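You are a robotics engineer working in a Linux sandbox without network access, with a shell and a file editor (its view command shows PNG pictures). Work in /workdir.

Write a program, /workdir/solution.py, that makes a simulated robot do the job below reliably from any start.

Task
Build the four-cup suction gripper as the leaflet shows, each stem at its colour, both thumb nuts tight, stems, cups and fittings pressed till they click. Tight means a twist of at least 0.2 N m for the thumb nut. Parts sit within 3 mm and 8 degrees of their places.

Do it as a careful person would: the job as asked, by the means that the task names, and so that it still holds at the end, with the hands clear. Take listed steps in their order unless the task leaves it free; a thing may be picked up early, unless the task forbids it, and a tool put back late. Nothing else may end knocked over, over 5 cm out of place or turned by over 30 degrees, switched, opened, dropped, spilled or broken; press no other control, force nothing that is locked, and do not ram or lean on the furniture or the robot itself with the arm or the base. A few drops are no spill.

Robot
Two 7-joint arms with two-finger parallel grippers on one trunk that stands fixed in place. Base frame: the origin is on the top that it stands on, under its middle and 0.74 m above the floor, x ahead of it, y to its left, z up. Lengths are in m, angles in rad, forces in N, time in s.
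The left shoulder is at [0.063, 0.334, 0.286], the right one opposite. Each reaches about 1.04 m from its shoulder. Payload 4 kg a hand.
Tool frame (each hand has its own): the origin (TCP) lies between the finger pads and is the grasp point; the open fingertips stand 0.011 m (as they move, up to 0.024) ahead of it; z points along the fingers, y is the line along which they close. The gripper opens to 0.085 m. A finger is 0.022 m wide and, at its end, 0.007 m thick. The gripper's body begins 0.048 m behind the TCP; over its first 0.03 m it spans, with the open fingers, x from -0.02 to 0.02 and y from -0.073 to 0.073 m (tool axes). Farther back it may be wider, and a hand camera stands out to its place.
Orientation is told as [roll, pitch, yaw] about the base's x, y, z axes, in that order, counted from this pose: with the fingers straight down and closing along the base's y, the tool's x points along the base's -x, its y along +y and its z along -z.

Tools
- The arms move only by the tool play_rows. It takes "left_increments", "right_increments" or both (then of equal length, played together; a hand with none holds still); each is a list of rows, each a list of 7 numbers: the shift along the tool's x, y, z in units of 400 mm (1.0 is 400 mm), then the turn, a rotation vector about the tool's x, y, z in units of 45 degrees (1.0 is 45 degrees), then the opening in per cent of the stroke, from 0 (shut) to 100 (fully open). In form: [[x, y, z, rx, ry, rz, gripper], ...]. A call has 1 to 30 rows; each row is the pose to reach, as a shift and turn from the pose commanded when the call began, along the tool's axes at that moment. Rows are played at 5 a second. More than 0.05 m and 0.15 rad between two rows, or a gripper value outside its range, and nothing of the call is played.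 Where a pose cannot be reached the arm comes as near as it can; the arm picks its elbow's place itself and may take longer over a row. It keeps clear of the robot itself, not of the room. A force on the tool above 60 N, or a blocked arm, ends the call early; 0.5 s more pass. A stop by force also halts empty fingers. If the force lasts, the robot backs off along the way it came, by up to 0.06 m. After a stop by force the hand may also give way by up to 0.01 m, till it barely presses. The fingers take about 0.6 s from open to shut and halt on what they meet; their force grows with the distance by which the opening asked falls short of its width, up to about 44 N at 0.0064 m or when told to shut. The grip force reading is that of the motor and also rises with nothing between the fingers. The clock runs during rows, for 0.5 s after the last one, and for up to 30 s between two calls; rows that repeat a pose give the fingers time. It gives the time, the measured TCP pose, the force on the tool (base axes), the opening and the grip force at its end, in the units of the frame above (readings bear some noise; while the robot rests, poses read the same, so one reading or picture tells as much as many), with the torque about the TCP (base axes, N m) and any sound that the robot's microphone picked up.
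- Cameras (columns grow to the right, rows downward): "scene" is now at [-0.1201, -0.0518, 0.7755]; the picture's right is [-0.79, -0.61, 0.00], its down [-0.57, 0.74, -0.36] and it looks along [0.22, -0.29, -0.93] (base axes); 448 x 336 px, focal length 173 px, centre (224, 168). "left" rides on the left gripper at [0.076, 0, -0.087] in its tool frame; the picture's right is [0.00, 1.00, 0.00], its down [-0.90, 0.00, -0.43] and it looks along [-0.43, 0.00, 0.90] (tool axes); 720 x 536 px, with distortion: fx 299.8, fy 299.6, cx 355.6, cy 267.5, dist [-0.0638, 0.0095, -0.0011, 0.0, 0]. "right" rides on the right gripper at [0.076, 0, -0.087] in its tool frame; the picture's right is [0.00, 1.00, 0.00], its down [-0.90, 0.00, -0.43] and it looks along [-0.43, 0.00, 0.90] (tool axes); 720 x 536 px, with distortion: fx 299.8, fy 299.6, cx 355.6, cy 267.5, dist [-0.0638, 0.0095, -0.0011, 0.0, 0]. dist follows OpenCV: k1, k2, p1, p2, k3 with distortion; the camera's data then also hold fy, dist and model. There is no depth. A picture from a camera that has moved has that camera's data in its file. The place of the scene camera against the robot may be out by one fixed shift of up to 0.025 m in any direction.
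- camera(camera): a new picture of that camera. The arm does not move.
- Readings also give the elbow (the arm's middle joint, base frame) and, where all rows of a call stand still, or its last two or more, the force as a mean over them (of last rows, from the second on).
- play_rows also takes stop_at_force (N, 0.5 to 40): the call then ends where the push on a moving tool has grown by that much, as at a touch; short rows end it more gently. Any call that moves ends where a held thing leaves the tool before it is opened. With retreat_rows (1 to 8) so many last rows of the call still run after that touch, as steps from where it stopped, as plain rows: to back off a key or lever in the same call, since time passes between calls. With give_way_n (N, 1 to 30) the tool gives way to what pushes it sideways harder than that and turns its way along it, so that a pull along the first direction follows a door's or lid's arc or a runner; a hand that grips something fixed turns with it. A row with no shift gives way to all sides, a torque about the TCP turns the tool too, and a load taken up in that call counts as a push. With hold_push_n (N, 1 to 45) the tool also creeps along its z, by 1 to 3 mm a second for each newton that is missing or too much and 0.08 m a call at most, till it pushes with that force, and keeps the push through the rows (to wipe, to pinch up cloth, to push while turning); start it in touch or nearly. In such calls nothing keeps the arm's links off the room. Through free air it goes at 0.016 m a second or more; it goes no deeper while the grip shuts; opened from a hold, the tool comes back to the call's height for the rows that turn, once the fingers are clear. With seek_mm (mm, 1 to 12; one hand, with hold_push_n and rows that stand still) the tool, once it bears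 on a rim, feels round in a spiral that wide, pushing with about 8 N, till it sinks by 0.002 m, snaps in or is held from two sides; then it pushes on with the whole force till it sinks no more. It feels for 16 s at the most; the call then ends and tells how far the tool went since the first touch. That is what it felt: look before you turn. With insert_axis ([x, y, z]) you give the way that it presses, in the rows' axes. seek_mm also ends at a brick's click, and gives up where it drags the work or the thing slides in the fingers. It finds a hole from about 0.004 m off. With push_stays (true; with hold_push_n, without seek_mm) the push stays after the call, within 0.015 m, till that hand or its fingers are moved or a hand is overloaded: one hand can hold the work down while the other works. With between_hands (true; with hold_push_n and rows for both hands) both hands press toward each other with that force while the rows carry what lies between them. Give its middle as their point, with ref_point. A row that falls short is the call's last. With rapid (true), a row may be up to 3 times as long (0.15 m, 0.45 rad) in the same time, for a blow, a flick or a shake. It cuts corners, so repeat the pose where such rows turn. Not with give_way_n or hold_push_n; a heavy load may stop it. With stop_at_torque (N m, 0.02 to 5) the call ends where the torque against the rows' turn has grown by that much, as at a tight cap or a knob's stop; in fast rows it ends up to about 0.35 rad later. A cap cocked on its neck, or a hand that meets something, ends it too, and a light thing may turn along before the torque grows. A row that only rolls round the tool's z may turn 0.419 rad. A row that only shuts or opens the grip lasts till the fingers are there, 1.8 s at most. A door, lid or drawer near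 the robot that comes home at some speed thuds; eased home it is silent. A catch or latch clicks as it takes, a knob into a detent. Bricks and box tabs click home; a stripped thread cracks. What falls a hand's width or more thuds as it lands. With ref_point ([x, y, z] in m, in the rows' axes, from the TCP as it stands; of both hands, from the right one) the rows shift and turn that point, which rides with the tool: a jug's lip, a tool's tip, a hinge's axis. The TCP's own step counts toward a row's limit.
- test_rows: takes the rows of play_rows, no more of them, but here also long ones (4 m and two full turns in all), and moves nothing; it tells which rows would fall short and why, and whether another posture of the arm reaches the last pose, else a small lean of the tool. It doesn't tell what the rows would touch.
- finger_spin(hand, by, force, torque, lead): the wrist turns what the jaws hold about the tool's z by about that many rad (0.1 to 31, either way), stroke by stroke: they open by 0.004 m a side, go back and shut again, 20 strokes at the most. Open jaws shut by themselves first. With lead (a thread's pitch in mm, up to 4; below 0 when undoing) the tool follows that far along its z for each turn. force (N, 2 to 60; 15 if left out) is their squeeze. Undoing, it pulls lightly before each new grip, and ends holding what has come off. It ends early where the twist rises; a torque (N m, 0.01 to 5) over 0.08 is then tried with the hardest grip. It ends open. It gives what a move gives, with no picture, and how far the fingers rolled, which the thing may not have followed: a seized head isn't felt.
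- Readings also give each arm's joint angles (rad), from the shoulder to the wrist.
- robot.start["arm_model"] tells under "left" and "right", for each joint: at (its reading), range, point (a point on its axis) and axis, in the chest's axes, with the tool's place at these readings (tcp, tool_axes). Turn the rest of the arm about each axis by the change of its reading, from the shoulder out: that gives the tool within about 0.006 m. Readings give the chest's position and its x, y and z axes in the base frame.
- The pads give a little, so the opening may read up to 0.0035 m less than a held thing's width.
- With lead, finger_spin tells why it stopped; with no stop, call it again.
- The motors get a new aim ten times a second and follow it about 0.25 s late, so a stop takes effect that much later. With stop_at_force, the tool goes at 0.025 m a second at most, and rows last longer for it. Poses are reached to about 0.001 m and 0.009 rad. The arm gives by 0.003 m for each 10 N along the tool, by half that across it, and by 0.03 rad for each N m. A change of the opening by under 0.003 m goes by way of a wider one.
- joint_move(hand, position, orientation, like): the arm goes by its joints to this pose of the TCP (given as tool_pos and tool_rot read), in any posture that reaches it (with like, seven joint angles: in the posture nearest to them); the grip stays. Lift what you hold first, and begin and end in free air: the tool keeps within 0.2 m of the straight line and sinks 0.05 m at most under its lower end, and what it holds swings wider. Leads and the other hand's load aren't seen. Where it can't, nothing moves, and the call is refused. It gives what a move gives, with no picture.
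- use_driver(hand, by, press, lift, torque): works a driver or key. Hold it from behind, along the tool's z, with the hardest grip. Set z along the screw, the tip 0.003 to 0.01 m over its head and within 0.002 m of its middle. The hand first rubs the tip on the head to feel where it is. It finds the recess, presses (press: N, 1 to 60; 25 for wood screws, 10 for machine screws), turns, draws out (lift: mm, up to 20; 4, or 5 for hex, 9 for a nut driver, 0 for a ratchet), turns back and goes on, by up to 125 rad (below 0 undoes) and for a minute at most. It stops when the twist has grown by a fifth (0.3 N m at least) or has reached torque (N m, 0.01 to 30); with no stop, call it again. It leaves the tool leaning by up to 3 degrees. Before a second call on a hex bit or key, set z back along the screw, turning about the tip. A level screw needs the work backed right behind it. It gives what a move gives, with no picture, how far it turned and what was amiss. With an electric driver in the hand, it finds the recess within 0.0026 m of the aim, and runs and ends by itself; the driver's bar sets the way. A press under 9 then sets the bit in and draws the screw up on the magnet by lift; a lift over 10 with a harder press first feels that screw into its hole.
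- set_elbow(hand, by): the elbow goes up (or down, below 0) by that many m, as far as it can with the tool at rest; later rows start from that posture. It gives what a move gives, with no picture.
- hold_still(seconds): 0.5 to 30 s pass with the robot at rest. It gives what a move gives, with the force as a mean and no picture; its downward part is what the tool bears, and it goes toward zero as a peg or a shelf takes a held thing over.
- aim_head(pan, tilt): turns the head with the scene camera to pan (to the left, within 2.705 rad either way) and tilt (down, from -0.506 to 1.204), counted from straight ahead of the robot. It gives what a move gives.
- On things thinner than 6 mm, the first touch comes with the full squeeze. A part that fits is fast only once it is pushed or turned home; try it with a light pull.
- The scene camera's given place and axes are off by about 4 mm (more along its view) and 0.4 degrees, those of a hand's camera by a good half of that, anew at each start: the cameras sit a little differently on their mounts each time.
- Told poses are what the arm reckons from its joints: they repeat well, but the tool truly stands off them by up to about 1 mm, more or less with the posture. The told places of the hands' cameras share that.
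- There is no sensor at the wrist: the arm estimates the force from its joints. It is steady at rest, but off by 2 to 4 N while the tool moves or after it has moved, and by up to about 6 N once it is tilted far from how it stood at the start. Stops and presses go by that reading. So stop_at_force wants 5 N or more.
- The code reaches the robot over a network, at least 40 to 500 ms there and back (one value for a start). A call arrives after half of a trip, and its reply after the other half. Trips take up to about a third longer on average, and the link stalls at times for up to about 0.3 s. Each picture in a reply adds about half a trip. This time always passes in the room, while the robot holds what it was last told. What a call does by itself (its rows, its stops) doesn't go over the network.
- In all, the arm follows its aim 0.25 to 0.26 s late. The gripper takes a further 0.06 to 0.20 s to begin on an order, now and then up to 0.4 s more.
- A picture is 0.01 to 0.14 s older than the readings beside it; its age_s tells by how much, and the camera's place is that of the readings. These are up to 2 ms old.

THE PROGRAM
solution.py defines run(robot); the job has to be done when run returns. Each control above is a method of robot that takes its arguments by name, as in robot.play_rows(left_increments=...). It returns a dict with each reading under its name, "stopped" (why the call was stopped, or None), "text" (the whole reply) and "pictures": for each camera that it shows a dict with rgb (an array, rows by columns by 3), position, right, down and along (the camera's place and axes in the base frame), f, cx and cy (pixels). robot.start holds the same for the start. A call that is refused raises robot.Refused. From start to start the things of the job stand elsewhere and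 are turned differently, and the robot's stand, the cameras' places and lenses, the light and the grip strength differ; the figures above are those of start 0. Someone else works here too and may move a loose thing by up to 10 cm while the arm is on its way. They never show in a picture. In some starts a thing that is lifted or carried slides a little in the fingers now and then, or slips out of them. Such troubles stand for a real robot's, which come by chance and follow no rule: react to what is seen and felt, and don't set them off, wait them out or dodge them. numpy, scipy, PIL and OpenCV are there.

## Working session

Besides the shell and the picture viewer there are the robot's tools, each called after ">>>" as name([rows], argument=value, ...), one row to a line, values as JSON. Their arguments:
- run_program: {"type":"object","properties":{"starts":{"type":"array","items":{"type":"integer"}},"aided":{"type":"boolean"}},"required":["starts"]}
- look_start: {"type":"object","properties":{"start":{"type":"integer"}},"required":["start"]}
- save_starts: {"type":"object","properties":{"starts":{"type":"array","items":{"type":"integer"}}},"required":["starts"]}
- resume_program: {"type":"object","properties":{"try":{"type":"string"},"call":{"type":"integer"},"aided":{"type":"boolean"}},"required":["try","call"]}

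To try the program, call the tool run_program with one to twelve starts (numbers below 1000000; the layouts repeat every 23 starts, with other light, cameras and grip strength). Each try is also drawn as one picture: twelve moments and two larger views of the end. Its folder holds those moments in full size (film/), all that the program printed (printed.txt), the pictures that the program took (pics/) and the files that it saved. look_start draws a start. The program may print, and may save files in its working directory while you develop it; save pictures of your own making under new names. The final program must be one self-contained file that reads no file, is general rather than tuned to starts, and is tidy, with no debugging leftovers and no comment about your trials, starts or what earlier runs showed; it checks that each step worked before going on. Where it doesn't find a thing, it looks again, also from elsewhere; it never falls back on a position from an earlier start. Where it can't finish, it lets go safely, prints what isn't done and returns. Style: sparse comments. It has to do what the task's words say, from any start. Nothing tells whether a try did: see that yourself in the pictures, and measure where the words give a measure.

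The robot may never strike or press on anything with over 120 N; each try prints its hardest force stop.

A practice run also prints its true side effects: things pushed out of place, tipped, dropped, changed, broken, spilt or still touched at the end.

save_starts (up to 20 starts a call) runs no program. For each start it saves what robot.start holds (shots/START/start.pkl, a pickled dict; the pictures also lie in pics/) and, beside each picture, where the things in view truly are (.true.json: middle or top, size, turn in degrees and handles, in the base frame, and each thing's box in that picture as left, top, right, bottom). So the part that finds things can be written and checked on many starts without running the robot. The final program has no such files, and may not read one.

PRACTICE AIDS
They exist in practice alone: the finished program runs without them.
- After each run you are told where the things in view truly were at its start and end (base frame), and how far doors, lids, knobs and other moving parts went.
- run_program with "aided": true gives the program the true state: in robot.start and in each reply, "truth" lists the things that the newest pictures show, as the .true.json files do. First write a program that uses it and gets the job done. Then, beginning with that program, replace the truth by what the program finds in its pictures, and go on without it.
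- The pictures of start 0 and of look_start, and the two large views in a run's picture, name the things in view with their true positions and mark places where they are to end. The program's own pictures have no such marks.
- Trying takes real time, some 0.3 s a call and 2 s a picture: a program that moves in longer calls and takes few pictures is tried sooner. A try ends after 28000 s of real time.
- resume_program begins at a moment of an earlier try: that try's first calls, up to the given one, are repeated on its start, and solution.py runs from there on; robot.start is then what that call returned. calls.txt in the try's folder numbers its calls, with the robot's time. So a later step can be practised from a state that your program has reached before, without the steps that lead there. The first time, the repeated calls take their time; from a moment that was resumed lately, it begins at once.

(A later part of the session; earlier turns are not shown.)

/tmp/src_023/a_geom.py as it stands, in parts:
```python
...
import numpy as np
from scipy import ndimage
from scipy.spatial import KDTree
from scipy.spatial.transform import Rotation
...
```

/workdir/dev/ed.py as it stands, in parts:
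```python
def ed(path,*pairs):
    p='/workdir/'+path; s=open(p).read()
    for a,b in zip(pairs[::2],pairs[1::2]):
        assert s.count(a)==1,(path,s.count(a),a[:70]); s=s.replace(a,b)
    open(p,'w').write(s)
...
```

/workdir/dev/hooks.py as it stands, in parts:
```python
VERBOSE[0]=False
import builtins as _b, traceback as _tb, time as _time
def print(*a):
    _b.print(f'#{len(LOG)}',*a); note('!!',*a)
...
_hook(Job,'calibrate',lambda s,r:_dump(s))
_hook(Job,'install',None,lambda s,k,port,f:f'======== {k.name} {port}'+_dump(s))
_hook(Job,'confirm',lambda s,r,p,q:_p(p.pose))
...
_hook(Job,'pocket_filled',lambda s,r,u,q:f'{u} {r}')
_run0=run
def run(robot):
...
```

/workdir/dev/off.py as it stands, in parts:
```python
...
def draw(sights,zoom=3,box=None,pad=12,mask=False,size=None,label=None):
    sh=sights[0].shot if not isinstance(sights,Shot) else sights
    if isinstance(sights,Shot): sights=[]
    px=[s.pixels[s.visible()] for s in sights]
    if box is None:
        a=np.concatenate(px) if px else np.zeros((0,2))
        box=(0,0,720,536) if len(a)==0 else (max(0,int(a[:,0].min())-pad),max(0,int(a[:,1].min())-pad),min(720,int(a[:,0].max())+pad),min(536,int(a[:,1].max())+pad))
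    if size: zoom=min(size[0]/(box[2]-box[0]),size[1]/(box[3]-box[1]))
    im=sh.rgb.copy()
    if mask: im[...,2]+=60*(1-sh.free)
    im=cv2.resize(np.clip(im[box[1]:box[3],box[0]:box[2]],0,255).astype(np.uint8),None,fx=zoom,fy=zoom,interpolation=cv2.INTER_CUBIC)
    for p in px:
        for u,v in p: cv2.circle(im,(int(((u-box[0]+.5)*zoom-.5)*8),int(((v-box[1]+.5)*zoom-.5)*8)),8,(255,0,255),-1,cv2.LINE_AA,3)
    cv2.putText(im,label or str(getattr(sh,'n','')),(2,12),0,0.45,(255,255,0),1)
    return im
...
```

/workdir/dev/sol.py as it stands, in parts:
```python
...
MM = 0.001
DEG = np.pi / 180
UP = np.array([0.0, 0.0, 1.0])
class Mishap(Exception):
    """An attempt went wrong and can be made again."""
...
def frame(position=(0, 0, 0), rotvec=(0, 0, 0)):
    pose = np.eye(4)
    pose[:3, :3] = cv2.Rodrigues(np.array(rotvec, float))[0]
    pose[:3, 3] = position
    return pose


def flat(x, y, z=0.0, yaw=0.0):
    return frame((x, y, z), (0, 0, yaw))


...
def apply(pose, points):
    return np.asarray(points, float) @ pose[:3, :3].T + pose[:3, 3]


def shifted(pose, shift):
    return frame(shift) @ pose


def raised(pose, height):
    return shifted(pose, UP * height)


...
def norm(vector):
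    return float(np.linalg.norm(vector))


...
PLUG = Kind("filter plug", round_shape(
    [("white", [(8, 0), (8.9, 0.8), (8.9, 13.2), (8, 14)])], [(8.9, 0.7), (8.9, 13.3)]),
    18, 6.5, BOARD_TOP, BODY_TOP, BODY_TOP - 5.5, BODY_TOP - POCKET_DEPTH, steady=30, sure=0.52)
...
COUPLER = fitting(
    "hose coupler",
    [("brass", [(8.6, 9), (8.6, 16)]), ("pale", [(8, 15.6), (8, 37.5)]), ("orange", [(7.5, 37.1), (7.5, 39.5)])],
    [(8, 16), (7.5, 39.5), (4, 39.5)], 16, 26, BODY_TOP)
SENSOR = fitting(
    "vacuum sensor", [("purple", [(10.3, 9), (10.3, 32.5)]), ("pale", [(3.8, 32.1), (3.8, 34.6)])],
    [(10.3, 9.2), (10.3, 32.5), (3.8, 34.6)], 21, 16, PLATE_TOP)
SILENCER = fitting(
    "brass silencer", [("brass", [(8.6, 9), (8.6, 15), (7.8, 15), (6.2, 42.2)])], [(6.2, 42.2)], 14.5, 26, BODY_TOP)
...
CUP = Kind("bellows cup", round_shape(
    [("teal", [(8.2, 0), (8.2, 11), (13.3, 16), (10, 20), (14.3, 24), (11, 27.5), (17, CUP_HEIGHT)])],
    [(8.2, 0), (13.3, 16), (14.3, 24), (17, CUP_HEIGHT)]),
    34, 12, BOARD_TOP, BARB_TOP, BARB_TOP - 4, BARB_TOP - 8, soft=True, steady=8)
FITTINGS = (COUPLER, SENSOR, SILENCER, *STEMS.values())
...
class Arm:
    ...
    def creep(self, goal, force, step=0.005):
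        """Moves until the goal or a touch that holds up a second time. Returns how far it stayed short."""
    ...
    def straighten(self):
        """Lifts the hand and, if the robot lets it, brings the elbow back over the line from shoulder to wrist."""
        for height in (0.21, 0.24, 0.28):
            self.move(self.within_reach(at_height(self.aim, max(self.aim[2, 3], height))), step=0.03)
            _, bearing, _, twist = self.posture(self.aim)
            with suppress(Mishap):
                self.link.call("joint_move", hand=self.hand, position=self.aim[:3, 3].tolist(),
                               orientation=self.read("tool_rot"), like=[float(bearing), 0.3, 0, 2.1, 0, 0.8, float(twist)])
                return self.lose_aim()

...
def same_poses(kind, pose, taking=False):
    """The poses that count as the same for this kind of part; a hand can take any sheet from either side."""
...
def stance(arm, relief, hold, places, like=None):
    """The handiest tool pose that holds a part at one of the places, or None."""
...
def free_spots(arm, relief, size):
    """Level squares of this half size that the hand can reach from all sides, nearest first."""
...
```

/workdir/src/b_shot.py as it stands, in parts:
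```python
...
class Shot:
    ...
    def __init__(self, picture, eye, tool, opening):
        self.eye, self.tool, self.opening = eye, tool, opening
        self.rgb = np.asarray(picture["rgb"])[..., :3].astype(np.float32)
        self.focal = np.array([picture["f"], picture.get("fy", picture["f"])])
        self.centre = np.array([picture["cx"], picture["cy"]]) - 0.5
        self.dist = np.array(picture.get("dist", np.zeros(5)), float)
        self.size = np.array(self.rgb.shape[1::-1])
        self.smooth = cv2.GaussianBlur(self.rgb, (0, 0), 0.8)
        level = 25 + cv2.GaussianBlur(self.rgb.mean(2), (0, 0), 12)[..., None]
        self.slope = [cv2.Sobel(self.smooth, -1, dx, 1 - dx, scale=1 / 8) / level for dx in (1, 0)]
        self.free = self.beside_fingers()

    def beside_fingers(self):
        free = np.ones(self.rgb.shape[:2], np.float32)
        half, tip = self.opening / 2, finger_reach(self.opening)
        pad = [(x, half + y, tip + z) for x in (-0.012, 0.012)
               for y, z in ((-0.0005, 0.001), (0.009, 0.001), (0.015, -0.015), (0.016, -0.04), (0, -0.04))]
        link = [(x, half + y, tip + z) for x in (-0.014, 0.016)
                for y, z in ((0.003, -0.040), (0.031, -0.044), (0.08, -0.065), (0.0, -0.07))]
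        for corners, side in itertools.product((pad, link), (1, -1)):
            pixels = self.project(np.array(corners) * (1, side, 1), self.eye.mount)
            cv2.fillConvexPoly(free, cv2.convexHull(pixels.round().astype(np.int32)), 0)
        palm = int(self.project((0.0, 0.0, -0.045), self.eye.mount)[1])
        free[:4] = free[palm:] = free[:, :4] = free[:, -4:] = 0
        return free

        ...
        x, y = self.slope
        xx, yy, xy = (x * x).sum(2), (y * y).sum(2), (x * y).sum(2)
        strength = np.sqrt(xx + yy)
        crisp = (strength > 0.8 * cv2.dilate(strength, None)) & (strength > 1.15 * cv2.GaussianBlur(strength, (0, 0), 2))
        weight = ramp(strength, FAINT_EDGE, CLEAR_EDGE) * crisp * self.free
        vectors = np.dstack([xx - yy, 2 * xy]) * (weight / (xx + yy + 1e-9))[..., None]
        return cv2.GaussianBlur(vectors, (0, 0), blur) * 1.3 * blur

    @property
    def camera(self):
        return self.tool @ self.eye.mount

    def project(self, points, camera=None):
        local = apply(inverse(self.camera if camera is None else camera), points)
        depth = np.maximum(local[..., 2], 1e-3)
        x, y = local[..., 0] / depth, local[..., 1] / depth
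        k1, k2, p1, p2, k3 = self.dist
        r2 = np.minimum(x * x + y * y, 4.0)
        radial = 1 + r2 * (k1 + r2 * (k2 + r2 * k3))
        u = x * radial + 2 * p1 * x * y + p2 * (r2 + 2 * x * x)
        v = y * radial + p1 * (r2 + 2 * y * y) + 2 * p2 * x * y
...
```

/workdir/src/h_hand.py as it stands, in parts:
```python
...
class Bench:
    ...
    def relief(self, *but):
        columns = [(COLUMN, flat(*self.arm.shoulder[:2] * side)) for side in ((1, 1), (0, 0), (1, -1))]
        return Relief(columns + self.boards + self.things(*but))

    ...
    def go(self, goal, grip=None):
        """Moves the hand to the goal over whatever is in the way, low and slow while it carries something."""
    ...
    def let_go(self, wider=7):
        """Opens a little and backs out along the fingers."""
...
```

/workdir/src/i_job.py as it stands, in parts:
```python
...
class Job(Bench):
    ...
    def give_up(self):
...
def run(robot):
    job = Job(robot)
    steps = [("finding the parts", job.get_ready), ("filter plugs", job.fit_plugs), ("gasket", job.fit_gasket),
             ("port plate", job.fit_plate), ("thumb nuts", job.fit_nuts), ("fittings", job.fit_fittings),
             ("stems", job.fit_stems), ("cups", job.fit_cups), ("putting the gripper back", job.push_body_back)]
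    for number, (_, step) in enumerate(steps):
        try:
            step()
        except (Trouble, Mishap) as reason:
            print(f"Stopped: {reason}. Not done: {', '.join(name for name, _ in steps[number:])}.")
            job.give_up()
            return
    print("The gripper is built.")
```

```bash
cd /workdir; PYTHONPATH=dev python3 - <<'E'
from ed import *
ed('src/b_shot.py','''        self.rgb = np.asarray(picture["rgb"])[..., :3].astype(np.float32)
''','''        self.rgb = np.ascontiguousarray(np.asarray(picture["rgb"])[..., :3])
''','''        self.smooth = cv2.GaussianBlur(self.rgb, (0, 0), 0.8)
        level = 25 + cv2.GaussianBlur(self.rgb.mean(2), (0, 0), 12)[..., None]
''','''        level = 25 + cv2.GaussianBlur(self.rgb.mean(2, np.float32), (0, 0), 12)[..., None]
''','''    def beside_fingers(self):''','''    @property
    def smooth(self):
        return cv2.GaussianBlur(self.rgb.astype(np.float32), (0, 0), 0.8)

    def beside_fingers(self):''')
ed('src/a_geom.py','from scipy import ndimage\n','')
ed('dev/hooks.py',"f'======== {k.name} {port}'","f'======== {k.name} {port} rss {_res.getrusage(0).ru_maxrss>>10} cpu {_time.process_time():.0f}'","import builtins as _b,","import faulthandler as _fh, resource as _res\n_FH=open('fault.txt','w'); _fh.enable(_FH)\nimport builtins as _b,")
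E
grep -n "ndimage\|\.rgb\|\.smooth" src/*; cat build.sh; cat dev/dbg.py; sed -i 's/im=sh.rgb.copy()/im=sh.rgb.astype(np.float32)/' dev/off.py; ./build.sh dev/hooks.py; (time python3 dev/bench.py) 2>&1 | tail -50
```

```text
src/b_shot.py:18:        self.rgb = np.ascontiguousarray(np.asarray(picture["rgb"])[..., :3])
src/b_shot.py:22:        self.size = np.array(self.rgb.shape[1::-1])
src/b_shot.py:23:        level = 25 + cv2.GaussianBlur(self.rgb.mean(2, np.float32), (0, 0), 12)[..., None]
src/b_shot.py:24:        self.slope = [cv2.Sobel(self.smooth, -1, dx, 1 - dx, scale=1 / 8) / level for dx in (1, 0)]
src/b_shot.py:29:        return cv2.GaussianBlur(self.rgb.astype(np.float32), (0, 0), 0.8)
src/b_shot.py:32:        free = np.ones(self.rgb.shape[:2], np.float32)
src/b_shot.py:48:        hue, saturation, value = cv2.split(cv2.cvtColor(self.smooth / self.eye.tint, cv2.COLOR_RGB2HSV))
src/i_job.py:297:        greys = [sample(shot.rgb.mean(2), shot.project(points)) for shot in shots
#!/bin/bash
# build.sh            -> final solution.py from src/
# build.sh exp.py     -> src/ + dev/dbg.py + exp.py
cd /workdir
if [ -z "$1" ]; then cat src/*.py > solution.py; else cat src/*.py dev/dbg.py "$@" > solution.py; fi
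cat src/*.py > dev/sol.py
python3 -m py_compile solution.py

# ---- development only
import pickle as _pk, os as _os
np.set_printoptions(precision=4, suppress=True, linewidth=170)
_call = Link.call
LOG = []
VERBOSE = [True]
def _logged(self, name, **a):
    r = _call(self, name, **a)
    n = len(LOG) + 1
    h = a.get('hand') or a.get('camera') or ('left' if 'left_increments' in a else 'right')
    rec = {k: v for k, v in r.items() if k != 'pictures'}
    rec.update(n=n, name=name, args=a, hand=h)
    if name == 'camera':
        pic = dict(r['pictures'][h]); _os.makedirs('my', exist_ok=True)
        cv2.imwrite(f'my/{n:04d}.png', np.asarray(pic.pop('rgb'))[..., ::-1], [cv2.IMWRITE_PNG_COMPRESSION, 1])
        rec['pic'] = pic; rec['state'] = {k: v for k, v in self.state.items() if k not in ('pictures', 'truth')}
    LOG.append(rec)
    with open('log.pkl', 'ab') as f: _pk.dump(rec, f)
    if 'clock' in r:
        extra = {k: v for k, v in r.items() if not k.startswith(('left_', 'right_', 'chest', 'left joints', 'right joints', 'head')) and k not in ('text', 'truth', 'pictures', 'clock') and not k.startswith('stopped in') and v is not None}
        if extra.get('stopped'): extra['stopped'] = extra['stopped'].replace('stopped in ', '').replace(' (right hand)', '').replace('the force on the tool changed by as much as was asked', 'force').replace('the torque grew by the amount asked', 'torque').split('; the commanded pose')[0]
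        opt = {k: v for k, v in a.items() if 'increments' not in k and k != 'hand'}
        line = f"#{n} {r['clock']} {h[0]} {'' if name == 'play_rows' else name} {opt or ''} p{[round(1000 * v, 1) for v in r[h + '_tool_pos']]} r{r[h + '_tool_rot']} F{r[h + '_ft_force']} T{r[h + '_torque']} o{r[h + '_opening']} g{r[h + '_grip_force']} {extra or ''}"
    else:
        line = f"#{n} {name} {h} {r['text'] if name != 'camera' else ''}"
    with open('trace.txt', 'a') as f: f.write(line + '\n')
    if VERBOSE[0]: print(line)
    return r
Link.call = _logged
def truth(link, name):
    for r in reversed([link.robot.start] + LOG):
        t = [t for t in r.get('truth', []) if t['name'] == name]
        if t: return t
    return []
def tpose(t): return flat(t['centre'][0], t['centre'][1], t['foot_top_z'][0], t['yaw'] * DEG)
def note(*a):
    line = ' '.join(str(x) for x in a)
    with open('trace.txt', 'a') as f: f.write('   ' + line + '\n')
    if VERBOSE[0]: print('  ', line)

20/23#90 plug far7 false0.27 t0 m0.64 e1 a4            | 20/24#324 sile far17 false0.00 t95 m0.52 e3 a3 bad     | 20/24#340 sile far2 false0.00 t95 m0.59 e1 a0         
20/24#352 sile far17 false0.00 t95 m0.57 e2 a4         | 20/26#144 nut far7 false0.00 t0 m0.64 e2 a1            | 20/26#156 nut far30 false0.00 t0 m0.26 e3 a2 bad      
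20/26#238 nut far0 false0.00 t0 m0.65 e2 a9            | 20/27#48 plug far3 false0.00 t0 m0.80 e2 a5            | 20/28#282 coup far0 false0.21 t0 m0.53 e3 a5 BAD      
22/29#257 nut far0 false0.00 t0 m0.66 e2 a1            | 22/31#132 gask far0 false0.50 t5 m0.78 e1 a0           | 22/31#176 plat far0 false0.48 t3 m0.74 e2 a0          
22/31#370 nut far0 false0.00 t0 m0.70 e1 a5            | 22/32#82 plug far6 false0.19 t0 m0.76 e1 a1            | 22/32#160 plat far0 false0.45 t3 m0.73 e1 a0          
22/33#48 plug far4 false0.00 t0 m0.75 e1 a3            | 22/33#245 nut far7 false0.00 t180 m0.73 e1 a2          | 22/33#268 nut far0 false0.00 t180 m0.61 e0 a4         
22/33#284 nut far1 false0.00 t90 m0.54 e1 a1           | 22/33#296 nut far24 false0.00 t90 m0.60 e3 a3 bad      | 22/33#326 nut far6 false0.00 t90 m0.47 e1 a0          
22/33#338 nut far29 false0.00 t90 m0.15 e5 a1 bad      | 22/33#583 stem far3 false0.00 t110 m0.52 e0 a1         | 22/33#599 stem far3 false0.00 t90 m0.58 e1 a2         
22/34#139 plat far0 false0.40 t3 m0.72 e0 a0           | 22/34#365 plat far0 false0.43 t3 m0.72 e1 a0           | 22/34#605 nut far0 false0.00 t0 m0.68 e1 a2           
22/34#787 stem far3 false0.00 t90 m0.62 e1 a1          | 22/34#803 stem far3 false0.00 t90 m0.58 e1 a0          | 22/34#819 stem far2 false0.00 t90 m0.58 e0 a1         
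22/34#867 stem far1 false0.00 t90 m0.65 e0 a1          | 22/34#946 stem far0 false0.00 t0 m0.49 e1 a1           | 22/34#967 stem far26 false0.26 t0 m0.49 e1 a1         
22/35#62 plug far5 false0.36 t0 m0.67 e1 a3            | 22/36#144 nut far5 false0.00 t0 m0.80 e2 a6            | 22/38#272 nut far0 false0.00 t0 m0.67 e2 a12          
22/38#560 stem far3 false0.00 t90 m0.51 e1 a2          | 22/38#607 stem far2 false0.00 t90 m0.58 e1 a1          | 22/38#683 stem far0 false0.00 t180 m0.56 e2 a1        
22/38#701 stem far0 false0.00 t180 m0.55 e1 a1         | 22/38#718 stem far0 false0.00 t180 m0.49 e1 a1         | 22/38#734 stem far0 false0.06 t180 m0.56 e0 a2        
22/38#750 stem far0 false0.00 t180 m0.50 e0 a2         | 22/38#773 stem far0 false0.07 t180 m0.55 e1 a2         | 22/40#90 plug far7 false0.00 t0 m0.63 e1 a6           
22/40#325 nut far0 false0.00 t0 m0.69 e1 a4            | 23/42#338 sens far6 false0.00 t0 m0.47 e1 a1           | 23/45#62 plug far6 false0.31 t0 m0.65 e1 a2           
23/47#255 nut far0 false0.00 t0 m0.68 e2 a3            | 23/49#306 nut far0 false0.00 t0 m0.62 e2 a3            | 24/52#94 nut far6 false0.00 t0 m0.77 e1 a5            
25/54#179 nut far3 false0.00 t180 m0.71 e1 a3          | 25/54#209 nut far1 false0.00 t90 m0.50 e1 a1           | 25/54#224 nut far14 false0.00 t90 m0.47 e1 a1         
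25/54#230 nut far11 false0.00 t90 m0.54 e1 a1          | 25/54#246 nut far1 false0.00 t90 m0.57 e1 a2           | 25/55#62 plug far5 false0.16 t0 m0.82 e0 a3           
25/56#48 plug far0 false0.00 t0 m0.72 e1 a11           | 25/56#60 plug far23 false0.29 t0 m0.80 e0 a5           | 25/56#105 plug far99 false0.32                        
25/58#63 plug far10 false0.42 t0 m0.40 e0 a5           | 25/58#84 plug far22 false0.39 t0 bad                   | 25/60#179 nut far0 false0.00 t0 m0.72 e2 a2           
25/60#194 nut far6 false0.00 t0 m0.80 e1 a1            | 25/63#82 plug far6 false0.23 t0 m0.75 e0 a4            | 25/63#111 plug far6 false0.00 t0 m0.75 e1 a5          
25/63#272 sile far7 false0.00 t95 m0.52 e2 a1          | 25/63#302 sile far2 false0.00 t95 m0.62 e2 a0         
near 57 / 58 far 4 / 9 t 2.8465002448235293

real	1m44.228s
user	3m20.866s
sys	0m3.727s
```

```bash
cd /workdir; PYTHONPATH=dev python3 - <<'E'
from ed import *
ed('src/i_job.py','''        except (Trouble, Mishap) as reason:
''','''        except Exception as reason:
''','''            job.give_up()
''','''            with suppress(Mishap):
                job.give_up()
''')
ed('src/b_shot.py','''        self.size = np.array(self.rgb.shape[1::-1])
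''','')
ed('dev/hooks.py','_run0=run','''_give0=Job.give_up
def _give(s):
    print(_tb.format_exc()[-700:]); _give0(s)
Job.give_up=_give
_run0=run''')
E
grep -n "\.size" src/* dev/off.py; cat > dev/x_lay.py <<'E'
# finder/regrasp practice: some parts are first leant on the table and let go there, so that they lie down
_take0=Job.take
def _take(s,part):
    _take0(s,part)
    if not hasattr(s,'rng'): s.rng=np.random.default_rng(int(abs(s.body_home[0,3])*1e7))
    if getattr(part,'laid',0): return
    part.laid=1
    if s.rng.random()>{CUP:.6,COUPLER:1,PLUG:.25,SENSOR:.5,SILENCER:.3}.get(part.kind,.25*(part.kind in FITTINGS)): return
    shape=part.kind.shape; relief=s.relief(); spots=free_spots(s.arm,relief,.026); spots=spots[np.linalg.norm(spots-s.arm.aim[:3,3],axis=1)<.3]
    for _ in range(60):
        place=flat(0,0,0,s.rng.uniform(-3.2,3.2))@frame(rotvec=(0,(55 if part.kind is PLUG else 42)*DEG,0))@frame(-shape.middle)
        place=shifted(place,spots[s.rng.integers(len(spots))]+UP*(4*MM-apply(place,shape.skin)[:,2].min()))
        tool=stance(s.arm,relief,s.hold,same_poses(part.kind,place))
        if tool is not None:
            s.go(raised(tool,.025)); s.arm.creep(tool,6,.003); s.let_go(20); raise Mishap('PRACTICE laid down')
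Job.take=_take
E
./build.sh dev/hooks.py dev/x_lay.py
```

```text
(no output)
```

>>> run_program(starts=[56,58,61,65,66,67], aided=true)

```text
start 56: the program ran to its end; ended at 1278 s after 479 calls; force stops 0; side effects: none; picture: runs/026_start56/film.png
truly, at the start (base frame, m): gripper body middle [0.22, -0.304, 0.03], turned 86.0 degrees; filter plug middle [0.247, -0.725, 0.015], turned -90.0 degrees; filter plug middle [0.29, -0.695, 0.015], turned -90.0 degrees; filter plug middle [0.29, -0.545, 0.015], turned -90.0 degrees; filter plug middle [0.247, -0.515, 0.015], turned -90.0 degrees; gasket middle [0.196, -0.62, 0.022], turned 90.0 degrees; port plate middle [0.114, -0.62, 0.025], turned 90.0 degrees; thumb nut middle [0.248, -0.65, 0.016], turned -90.0 degrees; thumb nut middle [0.248, -0.59, 0.016], turned -90.0 degrees; bellows cup middle [0.194, -0.09, 0.025], turned -90.0 degrees; bellows cup middle [0.194, -0.03, 0.025], turned -90.0 degrees; bellows cup middle [0.194, 0.03, 0.025], turned -90.0 degrees; bellows cup middle [0.194, 0.09, 0.025], turned -90.0 degrees; parts board middle [0.202, -0.62, 0.01], turned 90.0 degrees
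truly, at the end (base frame, m): gripper body middle [0.236, -0.307, 0.03], turned 87.0 degrees; gasket middle [0.237, -0.307, 0.036], turned 88.0 degrees; port plate middle [0.237, -0.307, 0.043], turned 87.0 degrees; thumb nut middle [0.233, -0.371, 0.056], turned -128.0 degrees; thumb nut middle [0.239, -0.243, 0.056], turned -125.0 degrees; hose coupler middle [0.231, -0.435, 0.046], turned 146.0 degrees; vacuum sensor middle [0.237, -0.307, 0.057], turned 85.0 degrees; brass silencer middle [0.242, -0.179, 0.047], turned 89.0 degrees; red cup stem middle [0.232, -0.403, 0.066], turned 80.0 degrees; yellow cup stem middle [0.235, -0.339, 0.066], turned 151.0 degrees; green cup stem middle [0.238, -0.275, 0.066], turned 156.0 degrees; blue cup stem middle [0.241, -0.211, 0.066], turned 90.0 degrees; bellows cup middle [0.232, -0.403, 0.102], turned -62.0 degrees; bellows cup middle [0.235, -0.339, 0.102], turned -44.0 degrees; bellows cup middle [0.238, -0.275, 0.102], turned -176.0 degrees; bellows cup middle [0.241, -0.211, 0.102], turned -90.0 degrees
#213 hose coupler: the hand did not get there; trying again
#235 vacuum sensor: PRACTICE laid down; trying again
#344 bellows cup: PRACTICE laid down; trying again
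#380 bellows cup: PRACTICE laid down; trying again
#419 bellows cup: PRACTICE laid down; trying again
#470 The gripper is built.

start 58: the program ran to its end; ended at 1258 s after 575 calls; force stops 0; side effects: none; picture: runs/026_start58/film.png
truly, at the start (base frame, m): gripper body middle [0.183, -0.298, 0.03], turned 95.0 degrees; filter plug middle [0.247, -0.725, 0.015], turned -90.0 degrees; filter plug middle [0.29, -0.695, 0.015], turned -90.0 degrees; filter plug middle [0.29, -0.545, 0.015], turned -90.0 degrees; filter plug middle [0.247, -0.515, 0.015], turned -90.0 degrees; gasket middle [0.196, -0.62, 0.022], turned 90.0 degrees; port plate middle [0.114, -0.62, 0.025], turned 90.0 degrees; thumb nut middle [0.248, -0.65, 0.016], turned -90.0 degrees; thumb nut middle [0.248, -0.59, 0.016], turned -90.0 degrees; hose coupler middle [0.275, -0.055, 0.031], turned 95.0 degrees; vacuum sensor middle [0.269, 0.015, 0.029], turned 95.0 degrees; brass silencer middle [0.262, 0.084, 0.033], turned 95.0 degrees; red cup stem middle [0.121, 0.031, 0.038], turned 95.0 degrees; yellow cup stem middle [0.133, -0.089, 0.038], turned 95.0 degrees; green cup stem middle [0.116, 0.09, 0.038], turned 95.0 degrees; blue cup stem middle [0.127, -0.029, 0.038], turned 95.0 degrees
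truly, at the end (base frame, m): gripper body middle [0.319, -0.304, 0.03], turned 90.0 degrees; gasket middle [0.319, -0.304, 0.037], turned 90.0 degrees; port plate middle [0.319, -0.304, 0.043], turned 90.0 degrees; thumb nut middle [0.319, -0.368, 0.056], turned -123.0 degrees; thumb nut middle [0.318, -0.24, 0.056], turned -102.0 degrees; hose coupler middle [0.319, -0.432, 0.046], turned 15.0 degrees; vacuum sensor middle [0.227, 0.201, 0.011], turned -93.0 degrees; brass silencer middle [0.262, 0.084, 0.033], turned 95.0 degrees; red cup stem middle [0.121, 0.031, 0.038], turned 95.0 degrees; yellow cup stem middle [0.133, -0.089, 0.038], turned 95.0 degrees; green cup stem middle [0.116, 0.09, 0.038], turned 95.0 degrees; blue cup stem middle [0.127, -0.029, 0.038], turned 95.0 degrees; bellows cup middle [0.204, -0.082, 0.025], turned -85.0 degrees; bellows cup middle [0.199, -0.022, 0.025], turned -85.0 degrees; bellows cup middle [0.193, 0.037, 0.025], turned -85.0 degrees; bellows cup middle [0.187, 0.097, 0.025], turned -85.0 degrees
#77 filter plug: PRACTICE laid down; trying again
#223 hose coupler: PRACTICE laid down; trying again
#280 vacuum sensor: PRACTICE laid down; trying again
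#300 vacuum sensor: the hand did not get there; trying again
#313 vacuum sensor: the hand did not get there; trying again
#326 vacuum sensor: the hand did not get there; trying again
#339 vacuum sensor: the hand did not get there; trying again
#352 vacuum sensor: the hand did not get there; trying again
#365 vacuum sensor: the hand did not get there; trying again
#378 vacuum sensor: the hand did not get there; trying again
#391 vacuum sensor: the hand did not get there; trying again
#404 vacuum sensor: the hand did not get there; trying again
#417 vacuum sensor: the hand did not get there; trying again
#430 vacuum sensor: the hand did not get there; trying again
#443 vacuum sensor: the hand did not get there; trying again
#456 vacuum sensor: the hand did not get there; trying again
#457 Stopped: the vacuum sensor could not be fitted. Not done: fittings, stems, cups, putting the gripper back.
#457 Traceback (most recent call last):
  File "solution.py", line 1844, in run
    step()
    ~~~~^^
  File "solution.py", line 1802, in fit_fittings
    self.click_in(kind, port)
    ~~~~~~~~~~~~~^^^^^^^^^^^^
  File "solution.py", line 1790, in click_in
    self.install(kind, port, self.press_cup if kind is CUP else self.press_fitting)
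    ~~~~~~~~~~~~^^^^^^^^^^^^^^^^^^^^^^^^^^^^^^^^^^^^^^^^^^^^^^^^^^^^^^^^^^^^^^^^^^^
  File "solution.py", line 1915, in g
    try: r=f(s,*a,**k); return r
           ~^^^^^^^^^^
  File "solution.py", line 1528, in install
    raise Trouble(f"the {kind.name} could not be fitted")
<run_path>.Trouble: the vacuum sensor could not be fitted

start 61: the program ran to its end; ended at 1475 s after 549 calls; force stops 0; side effects: none; picture: runs/026_start61/film.png
truly, at the start (base frame, m): gripper body middle [0.215, -0.313, 0.03], turned 87.0 degrees; filter plug middle [0.239, -0.722, 0.015], turned -91.0 degrees; filter plug middle [0.283, -0.693, 0.015], turned -91.0 degrees; filter plug middle [0.286, -0.543, 0.015], turned -91.0 degrees; filter plug middle [0.243, -0.512, 0.015], turned -91.0 degrees; gasket middle [0.19, -0.616, 0.022], turned 89.0 degrees; port plate middle [0.108, -0.615, 0.025], turned 89.0 degrees; thumb nut middle [0.242, -0.647, 0.016], turned -91.0 degrees; thumb nut middle [0.243, -0.587, 0.016], turned -91.0 degrees; hose coupler middle [0.274, -0.07, 0.031], turned 92.0 degrees; vacuum sensor middle [0.271, 0.0, 0.029], turned 92.0 degrees; brass silencer middle [0.268, 0.07, 0.033], turned 92.0 degrees; red cup stem middle [0.125, 0.023, 0.038], turned 92.0 degrees; yellow cup stem middle [0.13, -0.096, 0.038], turned 92.0 degrees; green cup stem middle [0.122, 0.083, 0.038], turned 92.0 degrees; blue cup stem middle [0.127, -0.036, 0.038], turned 92.0 degrees
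truly, at the end (base frame, m): gripper body middle [0.227, -0.31, 0.03], turned 88.0 degrees; gasket middle [0.227, -0.309, 0.037], turned 88.0 degrees; port plate middle [0.228, -0.309, 0.043], turned 88.0 degrees; thumb nut middle [0.225, -0.373, 0.056], turned -125.0 degrees; thumb nut middle [0.229, -0.246, 0.056], turned -96.0 degrees; hose coupler middle [0.222, -0.437, 0.046], turned 137.0 degrees; vacuum sensor middle [0.228, -0.309, 0.057], turned 95.0 degrees; brass silencer middle [0.232, -0.182, 0.047], turned 96.0 degrees; red cup stem middle [0.224, -0.405, 0.066], turned 79.0 degrees; yellow cup stem middle [0.226, -0.341, 0.066], turned 165.0 degrees; green cup stem middle [0.229, -0.277, 0.066], turned 151.0 degrees; blue cup stem middle [0.231, -0.213, 0.066], turned 90.0 degrees; bellows cup middle [0.224, -0.405, 0.102], turned -111.0 degrees; bellows cup middle [0.226, -0.341, 0.102], turned -104.0 degrees; bellows cup middle [0.229, -0.277, 0.102], turned -101.0 degrees; bellows cup middle [0.231, -0.213, 0.102], turned -101.0 degrees
#63 filter plug: PRACTICE laid down; trying again
#72 filter plug: it is not where it was; trying again
#145 port plate: it slipped out of the fingers; trying again
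#181 thumb nut: it slipped out of the fingers; trying again
#262 hose coupler: PRACTICE laid down; trying again
#488 bellows cup: it slipped out of the fingers; trying again
#549 The gripper is built.

start 65: the program ran to its end; ended at 1825 s after 707 calls; force stops 0; side effects: none; picture: runs/026_start65/film.png
truly, at the start (base frame, m): gripper body middle [0.196, -0.297, 0.03], turned 95.0 degrees; filter plug middle [0.247, -0.725, 0.015], turned -90.0 degrees; filter plug middle [0.29, -0.695, 0.015], turned -90.0 degrees; filter plug middle [0.29, -0.545, 0.015], turned -90.0 degrees; filter plug middle [0.247, -0.515, 0.015], turned -90.0 degrees; gasket middle [0.196, -0.62, 0.022], turned 90.0 degrees; port plate middle [0.114, -0.62, 0.025], turned 90.0 degrees; thumb nut middle [0.248, -0.65, 0.016], turned -90.0 degrees; thumb nut middle [0.248, -0.59, 0.016], turned -90.0 degrees; hose coupler middle [0.277, -0.056, 0.031], turned 95.0 degrees; vacuum sensor middle [0.271, 0.014, 0.029], turned 95.0 degrees; brass silencer middle [0.265, 0.084, 0.033], turned 95.0 degrees; red cup stem middle [0.124, 0.031, 0.038], turned 95.0 degrees; yellow cup stem middle [0.134, -0.088, 0.038], turned 95.0 degrees; green cup stem middle [0.118, 0.091, 0.038], turned 95.0 degrees; blue cup stem middle [0.129, -0.029, 0.038], turned 95.0 degrees
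truly, at the end (base frame, m): gripper body middle [0.212, -0.304, 0.03], turned 95.0 degrees; gasket middle [0.212, -0.304, 0.037], turned 95.0 degrees; port plate middle [0.212, -0.304, 0.043], turned 95.0 degrees; thumb nut middle [0.217, -0.368, 0.056], turned -112.0 degrees; thumb nut middle [0.206, -0.241, 0.056], turned -111.0 degrees; hose coupler middle [0.223, -0.432, 0.046], turned 165.0 degrees; vacuum sensor middle [0.212, -0.304, 0.057], turned 179.0 degrees; brass silencer middle [0.201, -0.177, 0.047], turned -178.0 degrees; red cup stem middle [0.221, -0.399, 0.066], turned 28.0 degrees; yellow cup stem middle [0.215, -0.336, 0.066], turned 174.0 degrees; green cup stem middle [0.21, -0.272, 0.066], turned 16.0 degrees; blue cup stem middle [0.204, -0.208, 0.066], turned 97.0 degrees; bellows cup middle [0.221, -0.399, 0.102], turned -104.0 degrees; bellows cup middle [0.215, -0.336, 0.102], turned -170.0 degrees; bellows cup middle [0.21, -0.272, 0.102], turned -158.0 degrees; bellows cup middle [0.204, -0.208, 0.102], turned -134.0 degrees
#206 hose coupler: PRACTICE laid down; trying again
#248 vacuum sensor: the hand did not get there; trying again
#270 brass silencer: PRACTICE laid down; trying again
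#389 red stem: PRACTICE laid down; trying again
#435 green stem: PRACTICE laid down; trying again
#503 bellows cup: PRACTICE laid down; trying again
#539 bellows cup: PRACTICE laid down; trying again
#568 something came loose: pressing the green stem again
#589 bellows cup: PRACTICE laid down; trying again
#638 bellows cup: it does not go in; trying again
#660 bellows cup: it does not click; trying again
#698 The gripper is built.

start 66: the program ran to its end; ended at 1278 s after 463 calls; force stops 0; side effects: none; picture: runs/026_start66/film.png
truly, at the start (base frame, m): gripper body middle [0.197, -0.295, 0.03], turned 81.0 degrees; filter plug middle [0.208, -0.722, 0.015], turned -96.0 degrees; filter plug middle [0.254, -0.697, 0.015], turned -96.0 degrees; filter plug middle [0.27, -0.548, 0.015], turned -96.0 degrees; filter plug middle [0.231, -0.513, 0.015], turned -96.0 degrees; gasket middle [0.169, -0.612, 0.022], turned 84.0 degrees; port plate middle [0.087, -0.603, 0.025], turned 84.0 degrees; thumb nut middle [0.217, -0.647, 0.016], turned -96.0 degrees; thumb nut middle [0.224, -0.588, 0.016], turned -96.0 degrees; hose coupler middle [0.267, -0.07, 0.031], turned 90.0 degrees; vacuum sensor middle [0.267, 0.0, 0.029], turned 90.0 degrees; brass silencer middle [0.267, 0.07, 0.033], turned 90.0 degrees; bellows cup middle [0.194, -0.09, 0.025], turned -90.0 degrees; bellows cup middle [0.194, -0.03, 0.025], turned -90.0 degrees; bellows cup middle [0.194, 0.03, 0.025], turned -90.0 degrees; bellows cup middle [0.194, 0.09, 0.025], turned -90.0 degrees
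truly, at the end (base frame, m): gripper body middle [0.212, -0.3, 0.03], turned 83.0 degrees; gasket middle [0.212, -0.299, 0.036], turned 83.0 degrees; port plate middle [0.212, -0.301, 0.043], turned 83.0 degrees; thumb nut middle [0.204, -0.364, 0.056], turned -137.0 degrees; thumb nut middle [0.221, -0.237, 0.056], turned -132.0 degrees; hose coupler middle [0.196, -0.427, 0.046], turned -6.0 degrees; vacuum sensor middle [0.212, -0.301, 0.057], turned 75.0 degrees; brass silencer middle [0.229, -0.173, 0.047], turned 83.0 degrees; red cup stem middle [0.2, -0.396, 0.066], turned 72.0 degrees; yellow cup stem middle [0.208, -0.332, 0.066], turned 139.0 degrees; green cup stem middle [0.217, -0.269, 0.066], turned 156.0 degrees; blue cup stem middle [0.225, -0.205, 0.066], turned 90.0 degrees; bellows cup middle [0.2, -0.396, 0.102], turned -114.0 degrees; bellows cup middle [0.208, -0.332, 0.102], turned -117.0 degrees; bellows cup middle [0.217, -0.269, 0.102], turned -100.0 degrees; bellows cup middle [0.225, -0.205, 0.102], turned -95.0 degrees
#208 hose coupler: PRACTICE laid down; trying again
#309 yellow stem: PRACTICE laid down; trying again
#463 The gripper is built.

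start 67: the program ran to its end; ended at 1072 s after 530 calls; force stops 0; side effects: none; picture: runs/026_start67/film.png
truly, at the start (base frame, m): gripper body middle [0.201, -0.301, 0.03], turned 90.0 degrees; filter plug middle [0.247, -0.725, 0.015], turned -90.0 degrees; filter plug middle [0.29, -0.695, 0.015], turned -90.0 degrees; filter plug middle [0.29, -0.545, 0.015], turned -90.0 degrees; filter plug middle [0.247, -0.515, 0.015], turned -90.0 degrees; gasket middle [0.196, -0.62, 0.022], turned 90.0 degrees; port plate middle [0.114, -0.62, 0.025], turned 90.0 degrees; thumb nut middle [0.248, -0.65, 0.016], turned -90.0 degrees; thumb nut middle [0.248, -0.59, 0.016], turned -90.0 degrees; hose coupler middle [0.278, -0.069, 0.031], turned 93.0 degrees; vacuum sensor middle [0.274, 0.001, 0.029], turned 93.0 degrees; brass silencer middle [0.271, 0.071, 0.033], turned 93.0 degrees; red cup stem middle [0.128, 0.024, 0.038], turned 93.0 degrees; yellow cup stem middle [0.135, -0.096, 0.038], turned 93.0 degrees; green cup stem middle [0.125, 0.083, 0.038], turned 93.0 degrees; blue cup stem middle [0.131, -0.036, 0.038], turned 93.0 degrees
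truly, at the end (base frame, m): gripper body middle [0.317, -0.31, 0.03], turned 90.0 degrees; gasket middle [0.318, -0.31, 0.037], turned 90.0 degrees; port plate middle [0.317, -0.31, 0.043], turned 90.0 degrees; thumb nut middle [0.317, -0.374, 0.056], turned -125.0 degrees; thumb nut middle [0.317, -0.246, 0.056], turned -136.0 degrees; hose coupler middle [0.206, 0.198, 0.008], turned -93.0 degrees; vacuum sensor middle [0.274, 0.001, 0.029], turned 93.0 degrees; brass silencer middle [0.271, 0.071, 0.033], turned 93.0 degrees; red cup stem middle [0.128, 0.024, 0.038], turned 93.0 degrees; yellow cup stem middle [0.135, -0.096, 0.038], turned 93.0 degrees; green cup stem middle [0.125, 0.083, 0.038], turned 93.0 degrees; blue cup stem middle [0.131, -0.036, 0.038], turned 93.0 degrees; bellows cup middle [0.206, -0.092, 0.025], turned -87.0 degrees; bellows cup middle [0.203, -0.033, 0.025], turned -87.0 degrees; bellows cup middle [0.2, 0.027, 0.025], turned -87.0 degrees; bellows cup middle [0.197, 0.087, 0.025], turned -87.0 degrees
#63 filter plug: PRACTICE laid down; trying again
#72 filter plug: it is not where it was; trying again
#166 thumb nut: it slipped out of the fingers; trying again
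#246 hose coupler: PRACTICE laid down; trying again
#258 hose coupler: the hand did not get there; trying again
#271 hose coupler: the hand did not get there; trying again
#284 hose coupler: the hand did not get there; trying again
#297 hose coupler: the hand did not get there; trying again
#310 hose coupler: the hand did not get there; trying again
#323 hose coupler: the hand did not get there; trying again
#336 hose coupler: the hand did not get there; trying again
#349 hose coupler: the hand did not get there; trying again
#362 hose coupler: the hand did not get there; trying again
#375 hose coupler: the hand did not get there; trying again
#388 hose coupler: the hand did not get there; trying again
#401 hose coupler: the hand did not get there; trying again
#414 hose coupler: the hand did not get there; trying again
#415 Stopped: the hose coupler could not be fitted. Not done: fittings, stems, cups, putting the gripper back.
#415 Traceback (most recent call last):
  File "solution.py", line 1844, in run
    step()
    ~~~~^^
  File "solution.py", line 1802, in fit_fittings
    self.click_in(kind, port)
    ~~~~~~~~~~~~~^^^^^^^^^^^^
  File "solution.py", line 1790, in click_in
    self.install(kind, port, self.press_cup if kind is CUP else self.press_fitting)
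    ~~~~~~~~~~~~^^^^^^^^^^^^^^^^^^^^^^^^^^^^^^^^^^^^^^^^^^^^^^^^^^^^^^^^^^^^^^^^^^^
  File "solution.py", line 1915, in g
    try: r=f(s,*a,**k); return r
           ~^^^^^^^^^^
  File "solution.py", line 1528, in install
    raise Trouble(f"the {kind.name} could not be fitted")
<run_path>.Trouble: the hose coupler could not be fitted
```

```bash
cd /workdir; cat dev/tr.sh dev/ev.sh; dev/tr.sh 26 67 246 260 420; echo; dev/tr.sh 26 58 292 301 420; grep -h rss runs/026_start61/trace.txt | sed -n '1p;$p'; cat runs/026_*/fault.txt
```

```text
#!/bin/bash
# tr.sh 20 24 from to [width]
awk -v a=$3 -v b=$4 '/^#/{n=substr($1,2)+0} n>=a&&n<=b' /workdir/runs/$(printf %03d $1)_start$2/trace.txt | grep -v 'camera right' | sed -E 's/ T\[[^]]*\]//; s/, /,/g; s/stop_at_force/saf/; s/stop_at_torque/sat/; s/  +/ /g' | tr -d "'" | cut -c1-${5:-190}
#!/bin/bash
# ev.sh run start from to [width]: events only
dev/tr.sh $1 $2 $3 $4 900 | awk '/^#/{n=$1; if($0~/stopped|heard|short|joint_move|REF|efus/){print}; next} /measure_hold/&&!/\|/{next} /follow_body True/{next} {print n,$0}' | sed -E 's/ \| fit.*; (merit [0-9.]+)$/ \1/; s/ \| fit.*//; s/\{position.*like:/{/' | cut -c1-${5:-200}
#246 910.1 r p[182.2,202.0,63.9] r[0.005,-0.73,-0.061] F[2.4,-0.5,-0.2] o0.0361 g0.0 
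 !! hose coupler: PRACTICE laid down; trying again
#247 911.3 r p[163.1,203.1,86.0] r[0.005,-0.731,-0.063] F[1.1,0.8,0.7] o0.0361 g0.0 
#248 914.0 r p[180.0,202.3,110.2] r[0.189,-0.524,-0.412] F[1.2,-0.1,0.6] o0.0851 g0.2 {right hand out of reach,approached as far as the arm can: row 5 (row 5: the arm would meet the other arm; short by 0.009 m and 0.122 rad)}
#249 914.7 r p[179.9,202.6,112.1] r[0.188,-0.524,-0.41] F[0.6,-0.1,-0.1] o0.0851 g0.0 {right hand out of reach,approached as far as the arm can: row 1 (row 1: the arm would meet the other arm; short by 0.023 m and 0.0 rad)}
#250 917.6 r joint_move {position: [0.1799,0.2026,0.1121],orientation: [0.188,-0.524,-0.41],like: [1.644497779671206,0.3,0,2.1,0,0.8,1.137647993536512]} p[179.7,202.6,112.2] r[0.187,-0.522,-0.412] F[0.6,-0.2,1.0] o0.0851 g0.1 
#251 918.6 r p[179.9,202.5,117.2] r[0.187,-0.522,-0.412] F[0.7,0.2,1.0] o0.0851 g0.1 {right hand out of reach,approached as far as the arm can: row 2 (row 2: the arm would meet the other arm; short by 0.008 m and 0.122 rad)}
#252 919.4 r p[179.9,202.4,116.9] r[0.187,-0.522,-0.412] F[0.8,0.0,1.0] o0.0851 g0.1 {right hand out of reach,approached as far as the arm can: row 1 (row 1: the arm would meet the other arm; short by 0.023 m and 0.0 rad)}
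#253 920.2 r p[179.9,202.4,117.0] r[0.187,-0.522,-0.412] F[0.3,-0.1,1.1] o0.0851 g0.1 {right hand out of reach,approached as far as the arm can: row 1 (row 1: the arm would meet the other arm; short by 0.025 m and 0.0 rad)}
#254 921.1 r p[179.9,202.4,117.0] r[0.187,-0.522,-0.412] F[0.5,0.1,1.4] o0.0851 g0.0 {right hand out of reach,approached as far as the arm can: row 1 (row 1: the arm would meet the other arm; short by 0.027 m and 0.0 rad)}
#255 922.0 r p[179.9,202.4,117.0] r[0.187,-0.522,-0.412] F[0.3,0.0,1.1] o0.0851 g0.0 {right hand out of reach,approached as far as the arm can: row 1 (row 1: the arm would meet the other arm; short by 0.005 m and 0.0 rad)}
#256 922.8 r p[179.9,202.4,117.0] r[0.187,-0.522,-0.412] F[0.5,0.3,1.2] o0.0851 g0.2 {right hand out of reach,approached as far as the arm can: row 1 (row 1: the arm would meet the other arm; short by 0.023 m and 0.0 rad)}
#257 923.7 r p[179.9,202.4,117.0] r[0.187,-0.522,-0.412] F[0.7,0.5,1.3] o0.0851 g0.1 {right hand out of reach,approached as far as the arm can: row 1 (row 1: the arm would meet the other arm; short by 0.025 m and 0.0 rad)}
#258 924.5 r p[179.9,202.4,117.0] r[0.187,-0.522,-0.412] F[0.5,0.2,0.9] o0.0851 g0.0 {right hand out of reach,approached as far as the arm can: row 1 (row 1: the arm would meet the other arm; short by 0.027 m and 0.0 rad)}
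 !! hose coupler: the hand did not get there; trying again
#259 925.4 r p[179.9,202.4,117.0] r[0.187,-0.522,-0.412] F[0.6,0.1,1.0] o0.0851 g0.0 {right hand out of reach,approached as far as the arm can: row 1 (row 1: the arm would meet the other arm; short by 0.01 m and 0.0 rad)}
#260 927.3 r p[179.9,202.4,117.0] r[0.187,-0.522,-0.412] F[0.6,0.3,1.2] o0.0851 g0.0 {right hand out of reach,approached as far as the arm can: row 1 (row 1: the arm would meet the other arm; short by 0.005 m and 0.0 rad)}

#292 1061.8 r p[193.9,203.3,101.8] r[0.382,-0.377,-0.904] F[-1.6,-0.9,0.7] o0.0355 g0.0 {right hand out of reach,approached as far as the arm can: row 1 (row 1: the arm would meet the other arm; short by 0.03 m and 0.0 rad)}
#293 1063.2 r p[193.9,203.3,101.8] r[0.382,-0.377,-0.904] F[-1.9,-1.0,0.5] o0.0355 g0.1 {right hand out of reach,approached as far as the arm can: row 2 (row 2: the arm would meet the other arm; short by 0.002 m and 0.105 rad)}
#294 1064.1 r p[193.9,203.3,101.8] r[0.382,-0.377,-0.904] F[-1.6,-0.7,0.0] o0.0355 g0.0 {right hand out of reach,approached as far as the arm can: row 1 (row 1: the arm would meet the other arm; short by 0.027 m and 0.0 rad)}
#295 1065.3 r p[193.9,203.3,101.8] r[0.382,-0.377,-0.904] F[-1.7,-0.9,0.2] o0.0355 g0.0 {right hand out of reach,approached as far as the arm can: row 1 (row 1: the arm would meet the other arm; short by 0.028 m and 0.0 rad)}
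#296 1066.4 r p[193.9,203.3,101.8] r[0.382,-0.377,-0.904] F[-1.8,-0.9,0.1] o0.0355 g0.1 {right hand out of reach,approached as far as the arm can: row 1 (row 1: the arm would meet the other arm; short by 0.03 m and 0.0 rad)}
#297 1067.8 r p[193.9,203.3,101.8] r[0.382,-0.377,-0.904] F[-1.2,-0.8,0.3] o0.0355 g0.1 {right hand out of reach,approached as far as the arm can: row 2 (row 2: the arm would meet the other arm; short by 0.002 m and 0.105 rad)}
#298 1068.7 r p[193.9,203.3,101.8] r[0.382,-0.377,-0.904] F[-1.3,-0.7,0.4] o0.0355 g0.1 {right hand out of reach,approached as far as the arm can: row 1 (row 1: the arm would meet the other arm; short by 0.027 m and 0.0 rad)}
#299 1069.9 r p[193.9,203.3,101.8] r[0.382,-0.377,-0.904] F[-1.5,-0.5,0.2] o0.0355 g0.1 {right hand out of reach,approached as far as the arm can: row 1 (row 1: the arm would meet the other arm; short by 0.028 m and 0.0 rad)}
#300 1071.0 r p[193.9,203.3,101.8] r[0.382,-0.377,-0.904] F[-1.1,-0.5,0.0] o0.0355 g0.0 {right hand out of reach,approached as far as the arm can: row 1 (row 1: the arm would meet the other arm; short by 0.03 m and 0.0 rad)}
 !! vacuum sensor: the hand did not get there; trying again
#301 1072.2 r p[193.9,203.3,101.8] r[0.382,-0.377,-0.904] F[-1.0,-0.7,0.4] o0.0355 g0.0 {right hand out of reach,approached as far as the arm can: "row 1 (row 1: the arm would meet the robots body; short by 0.01 m and 0.0 rad)"}
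   install ======== filter plug 96 rss 335 cpu 70
   install ======== bellows cup 96 rss 407 cpu 122
```

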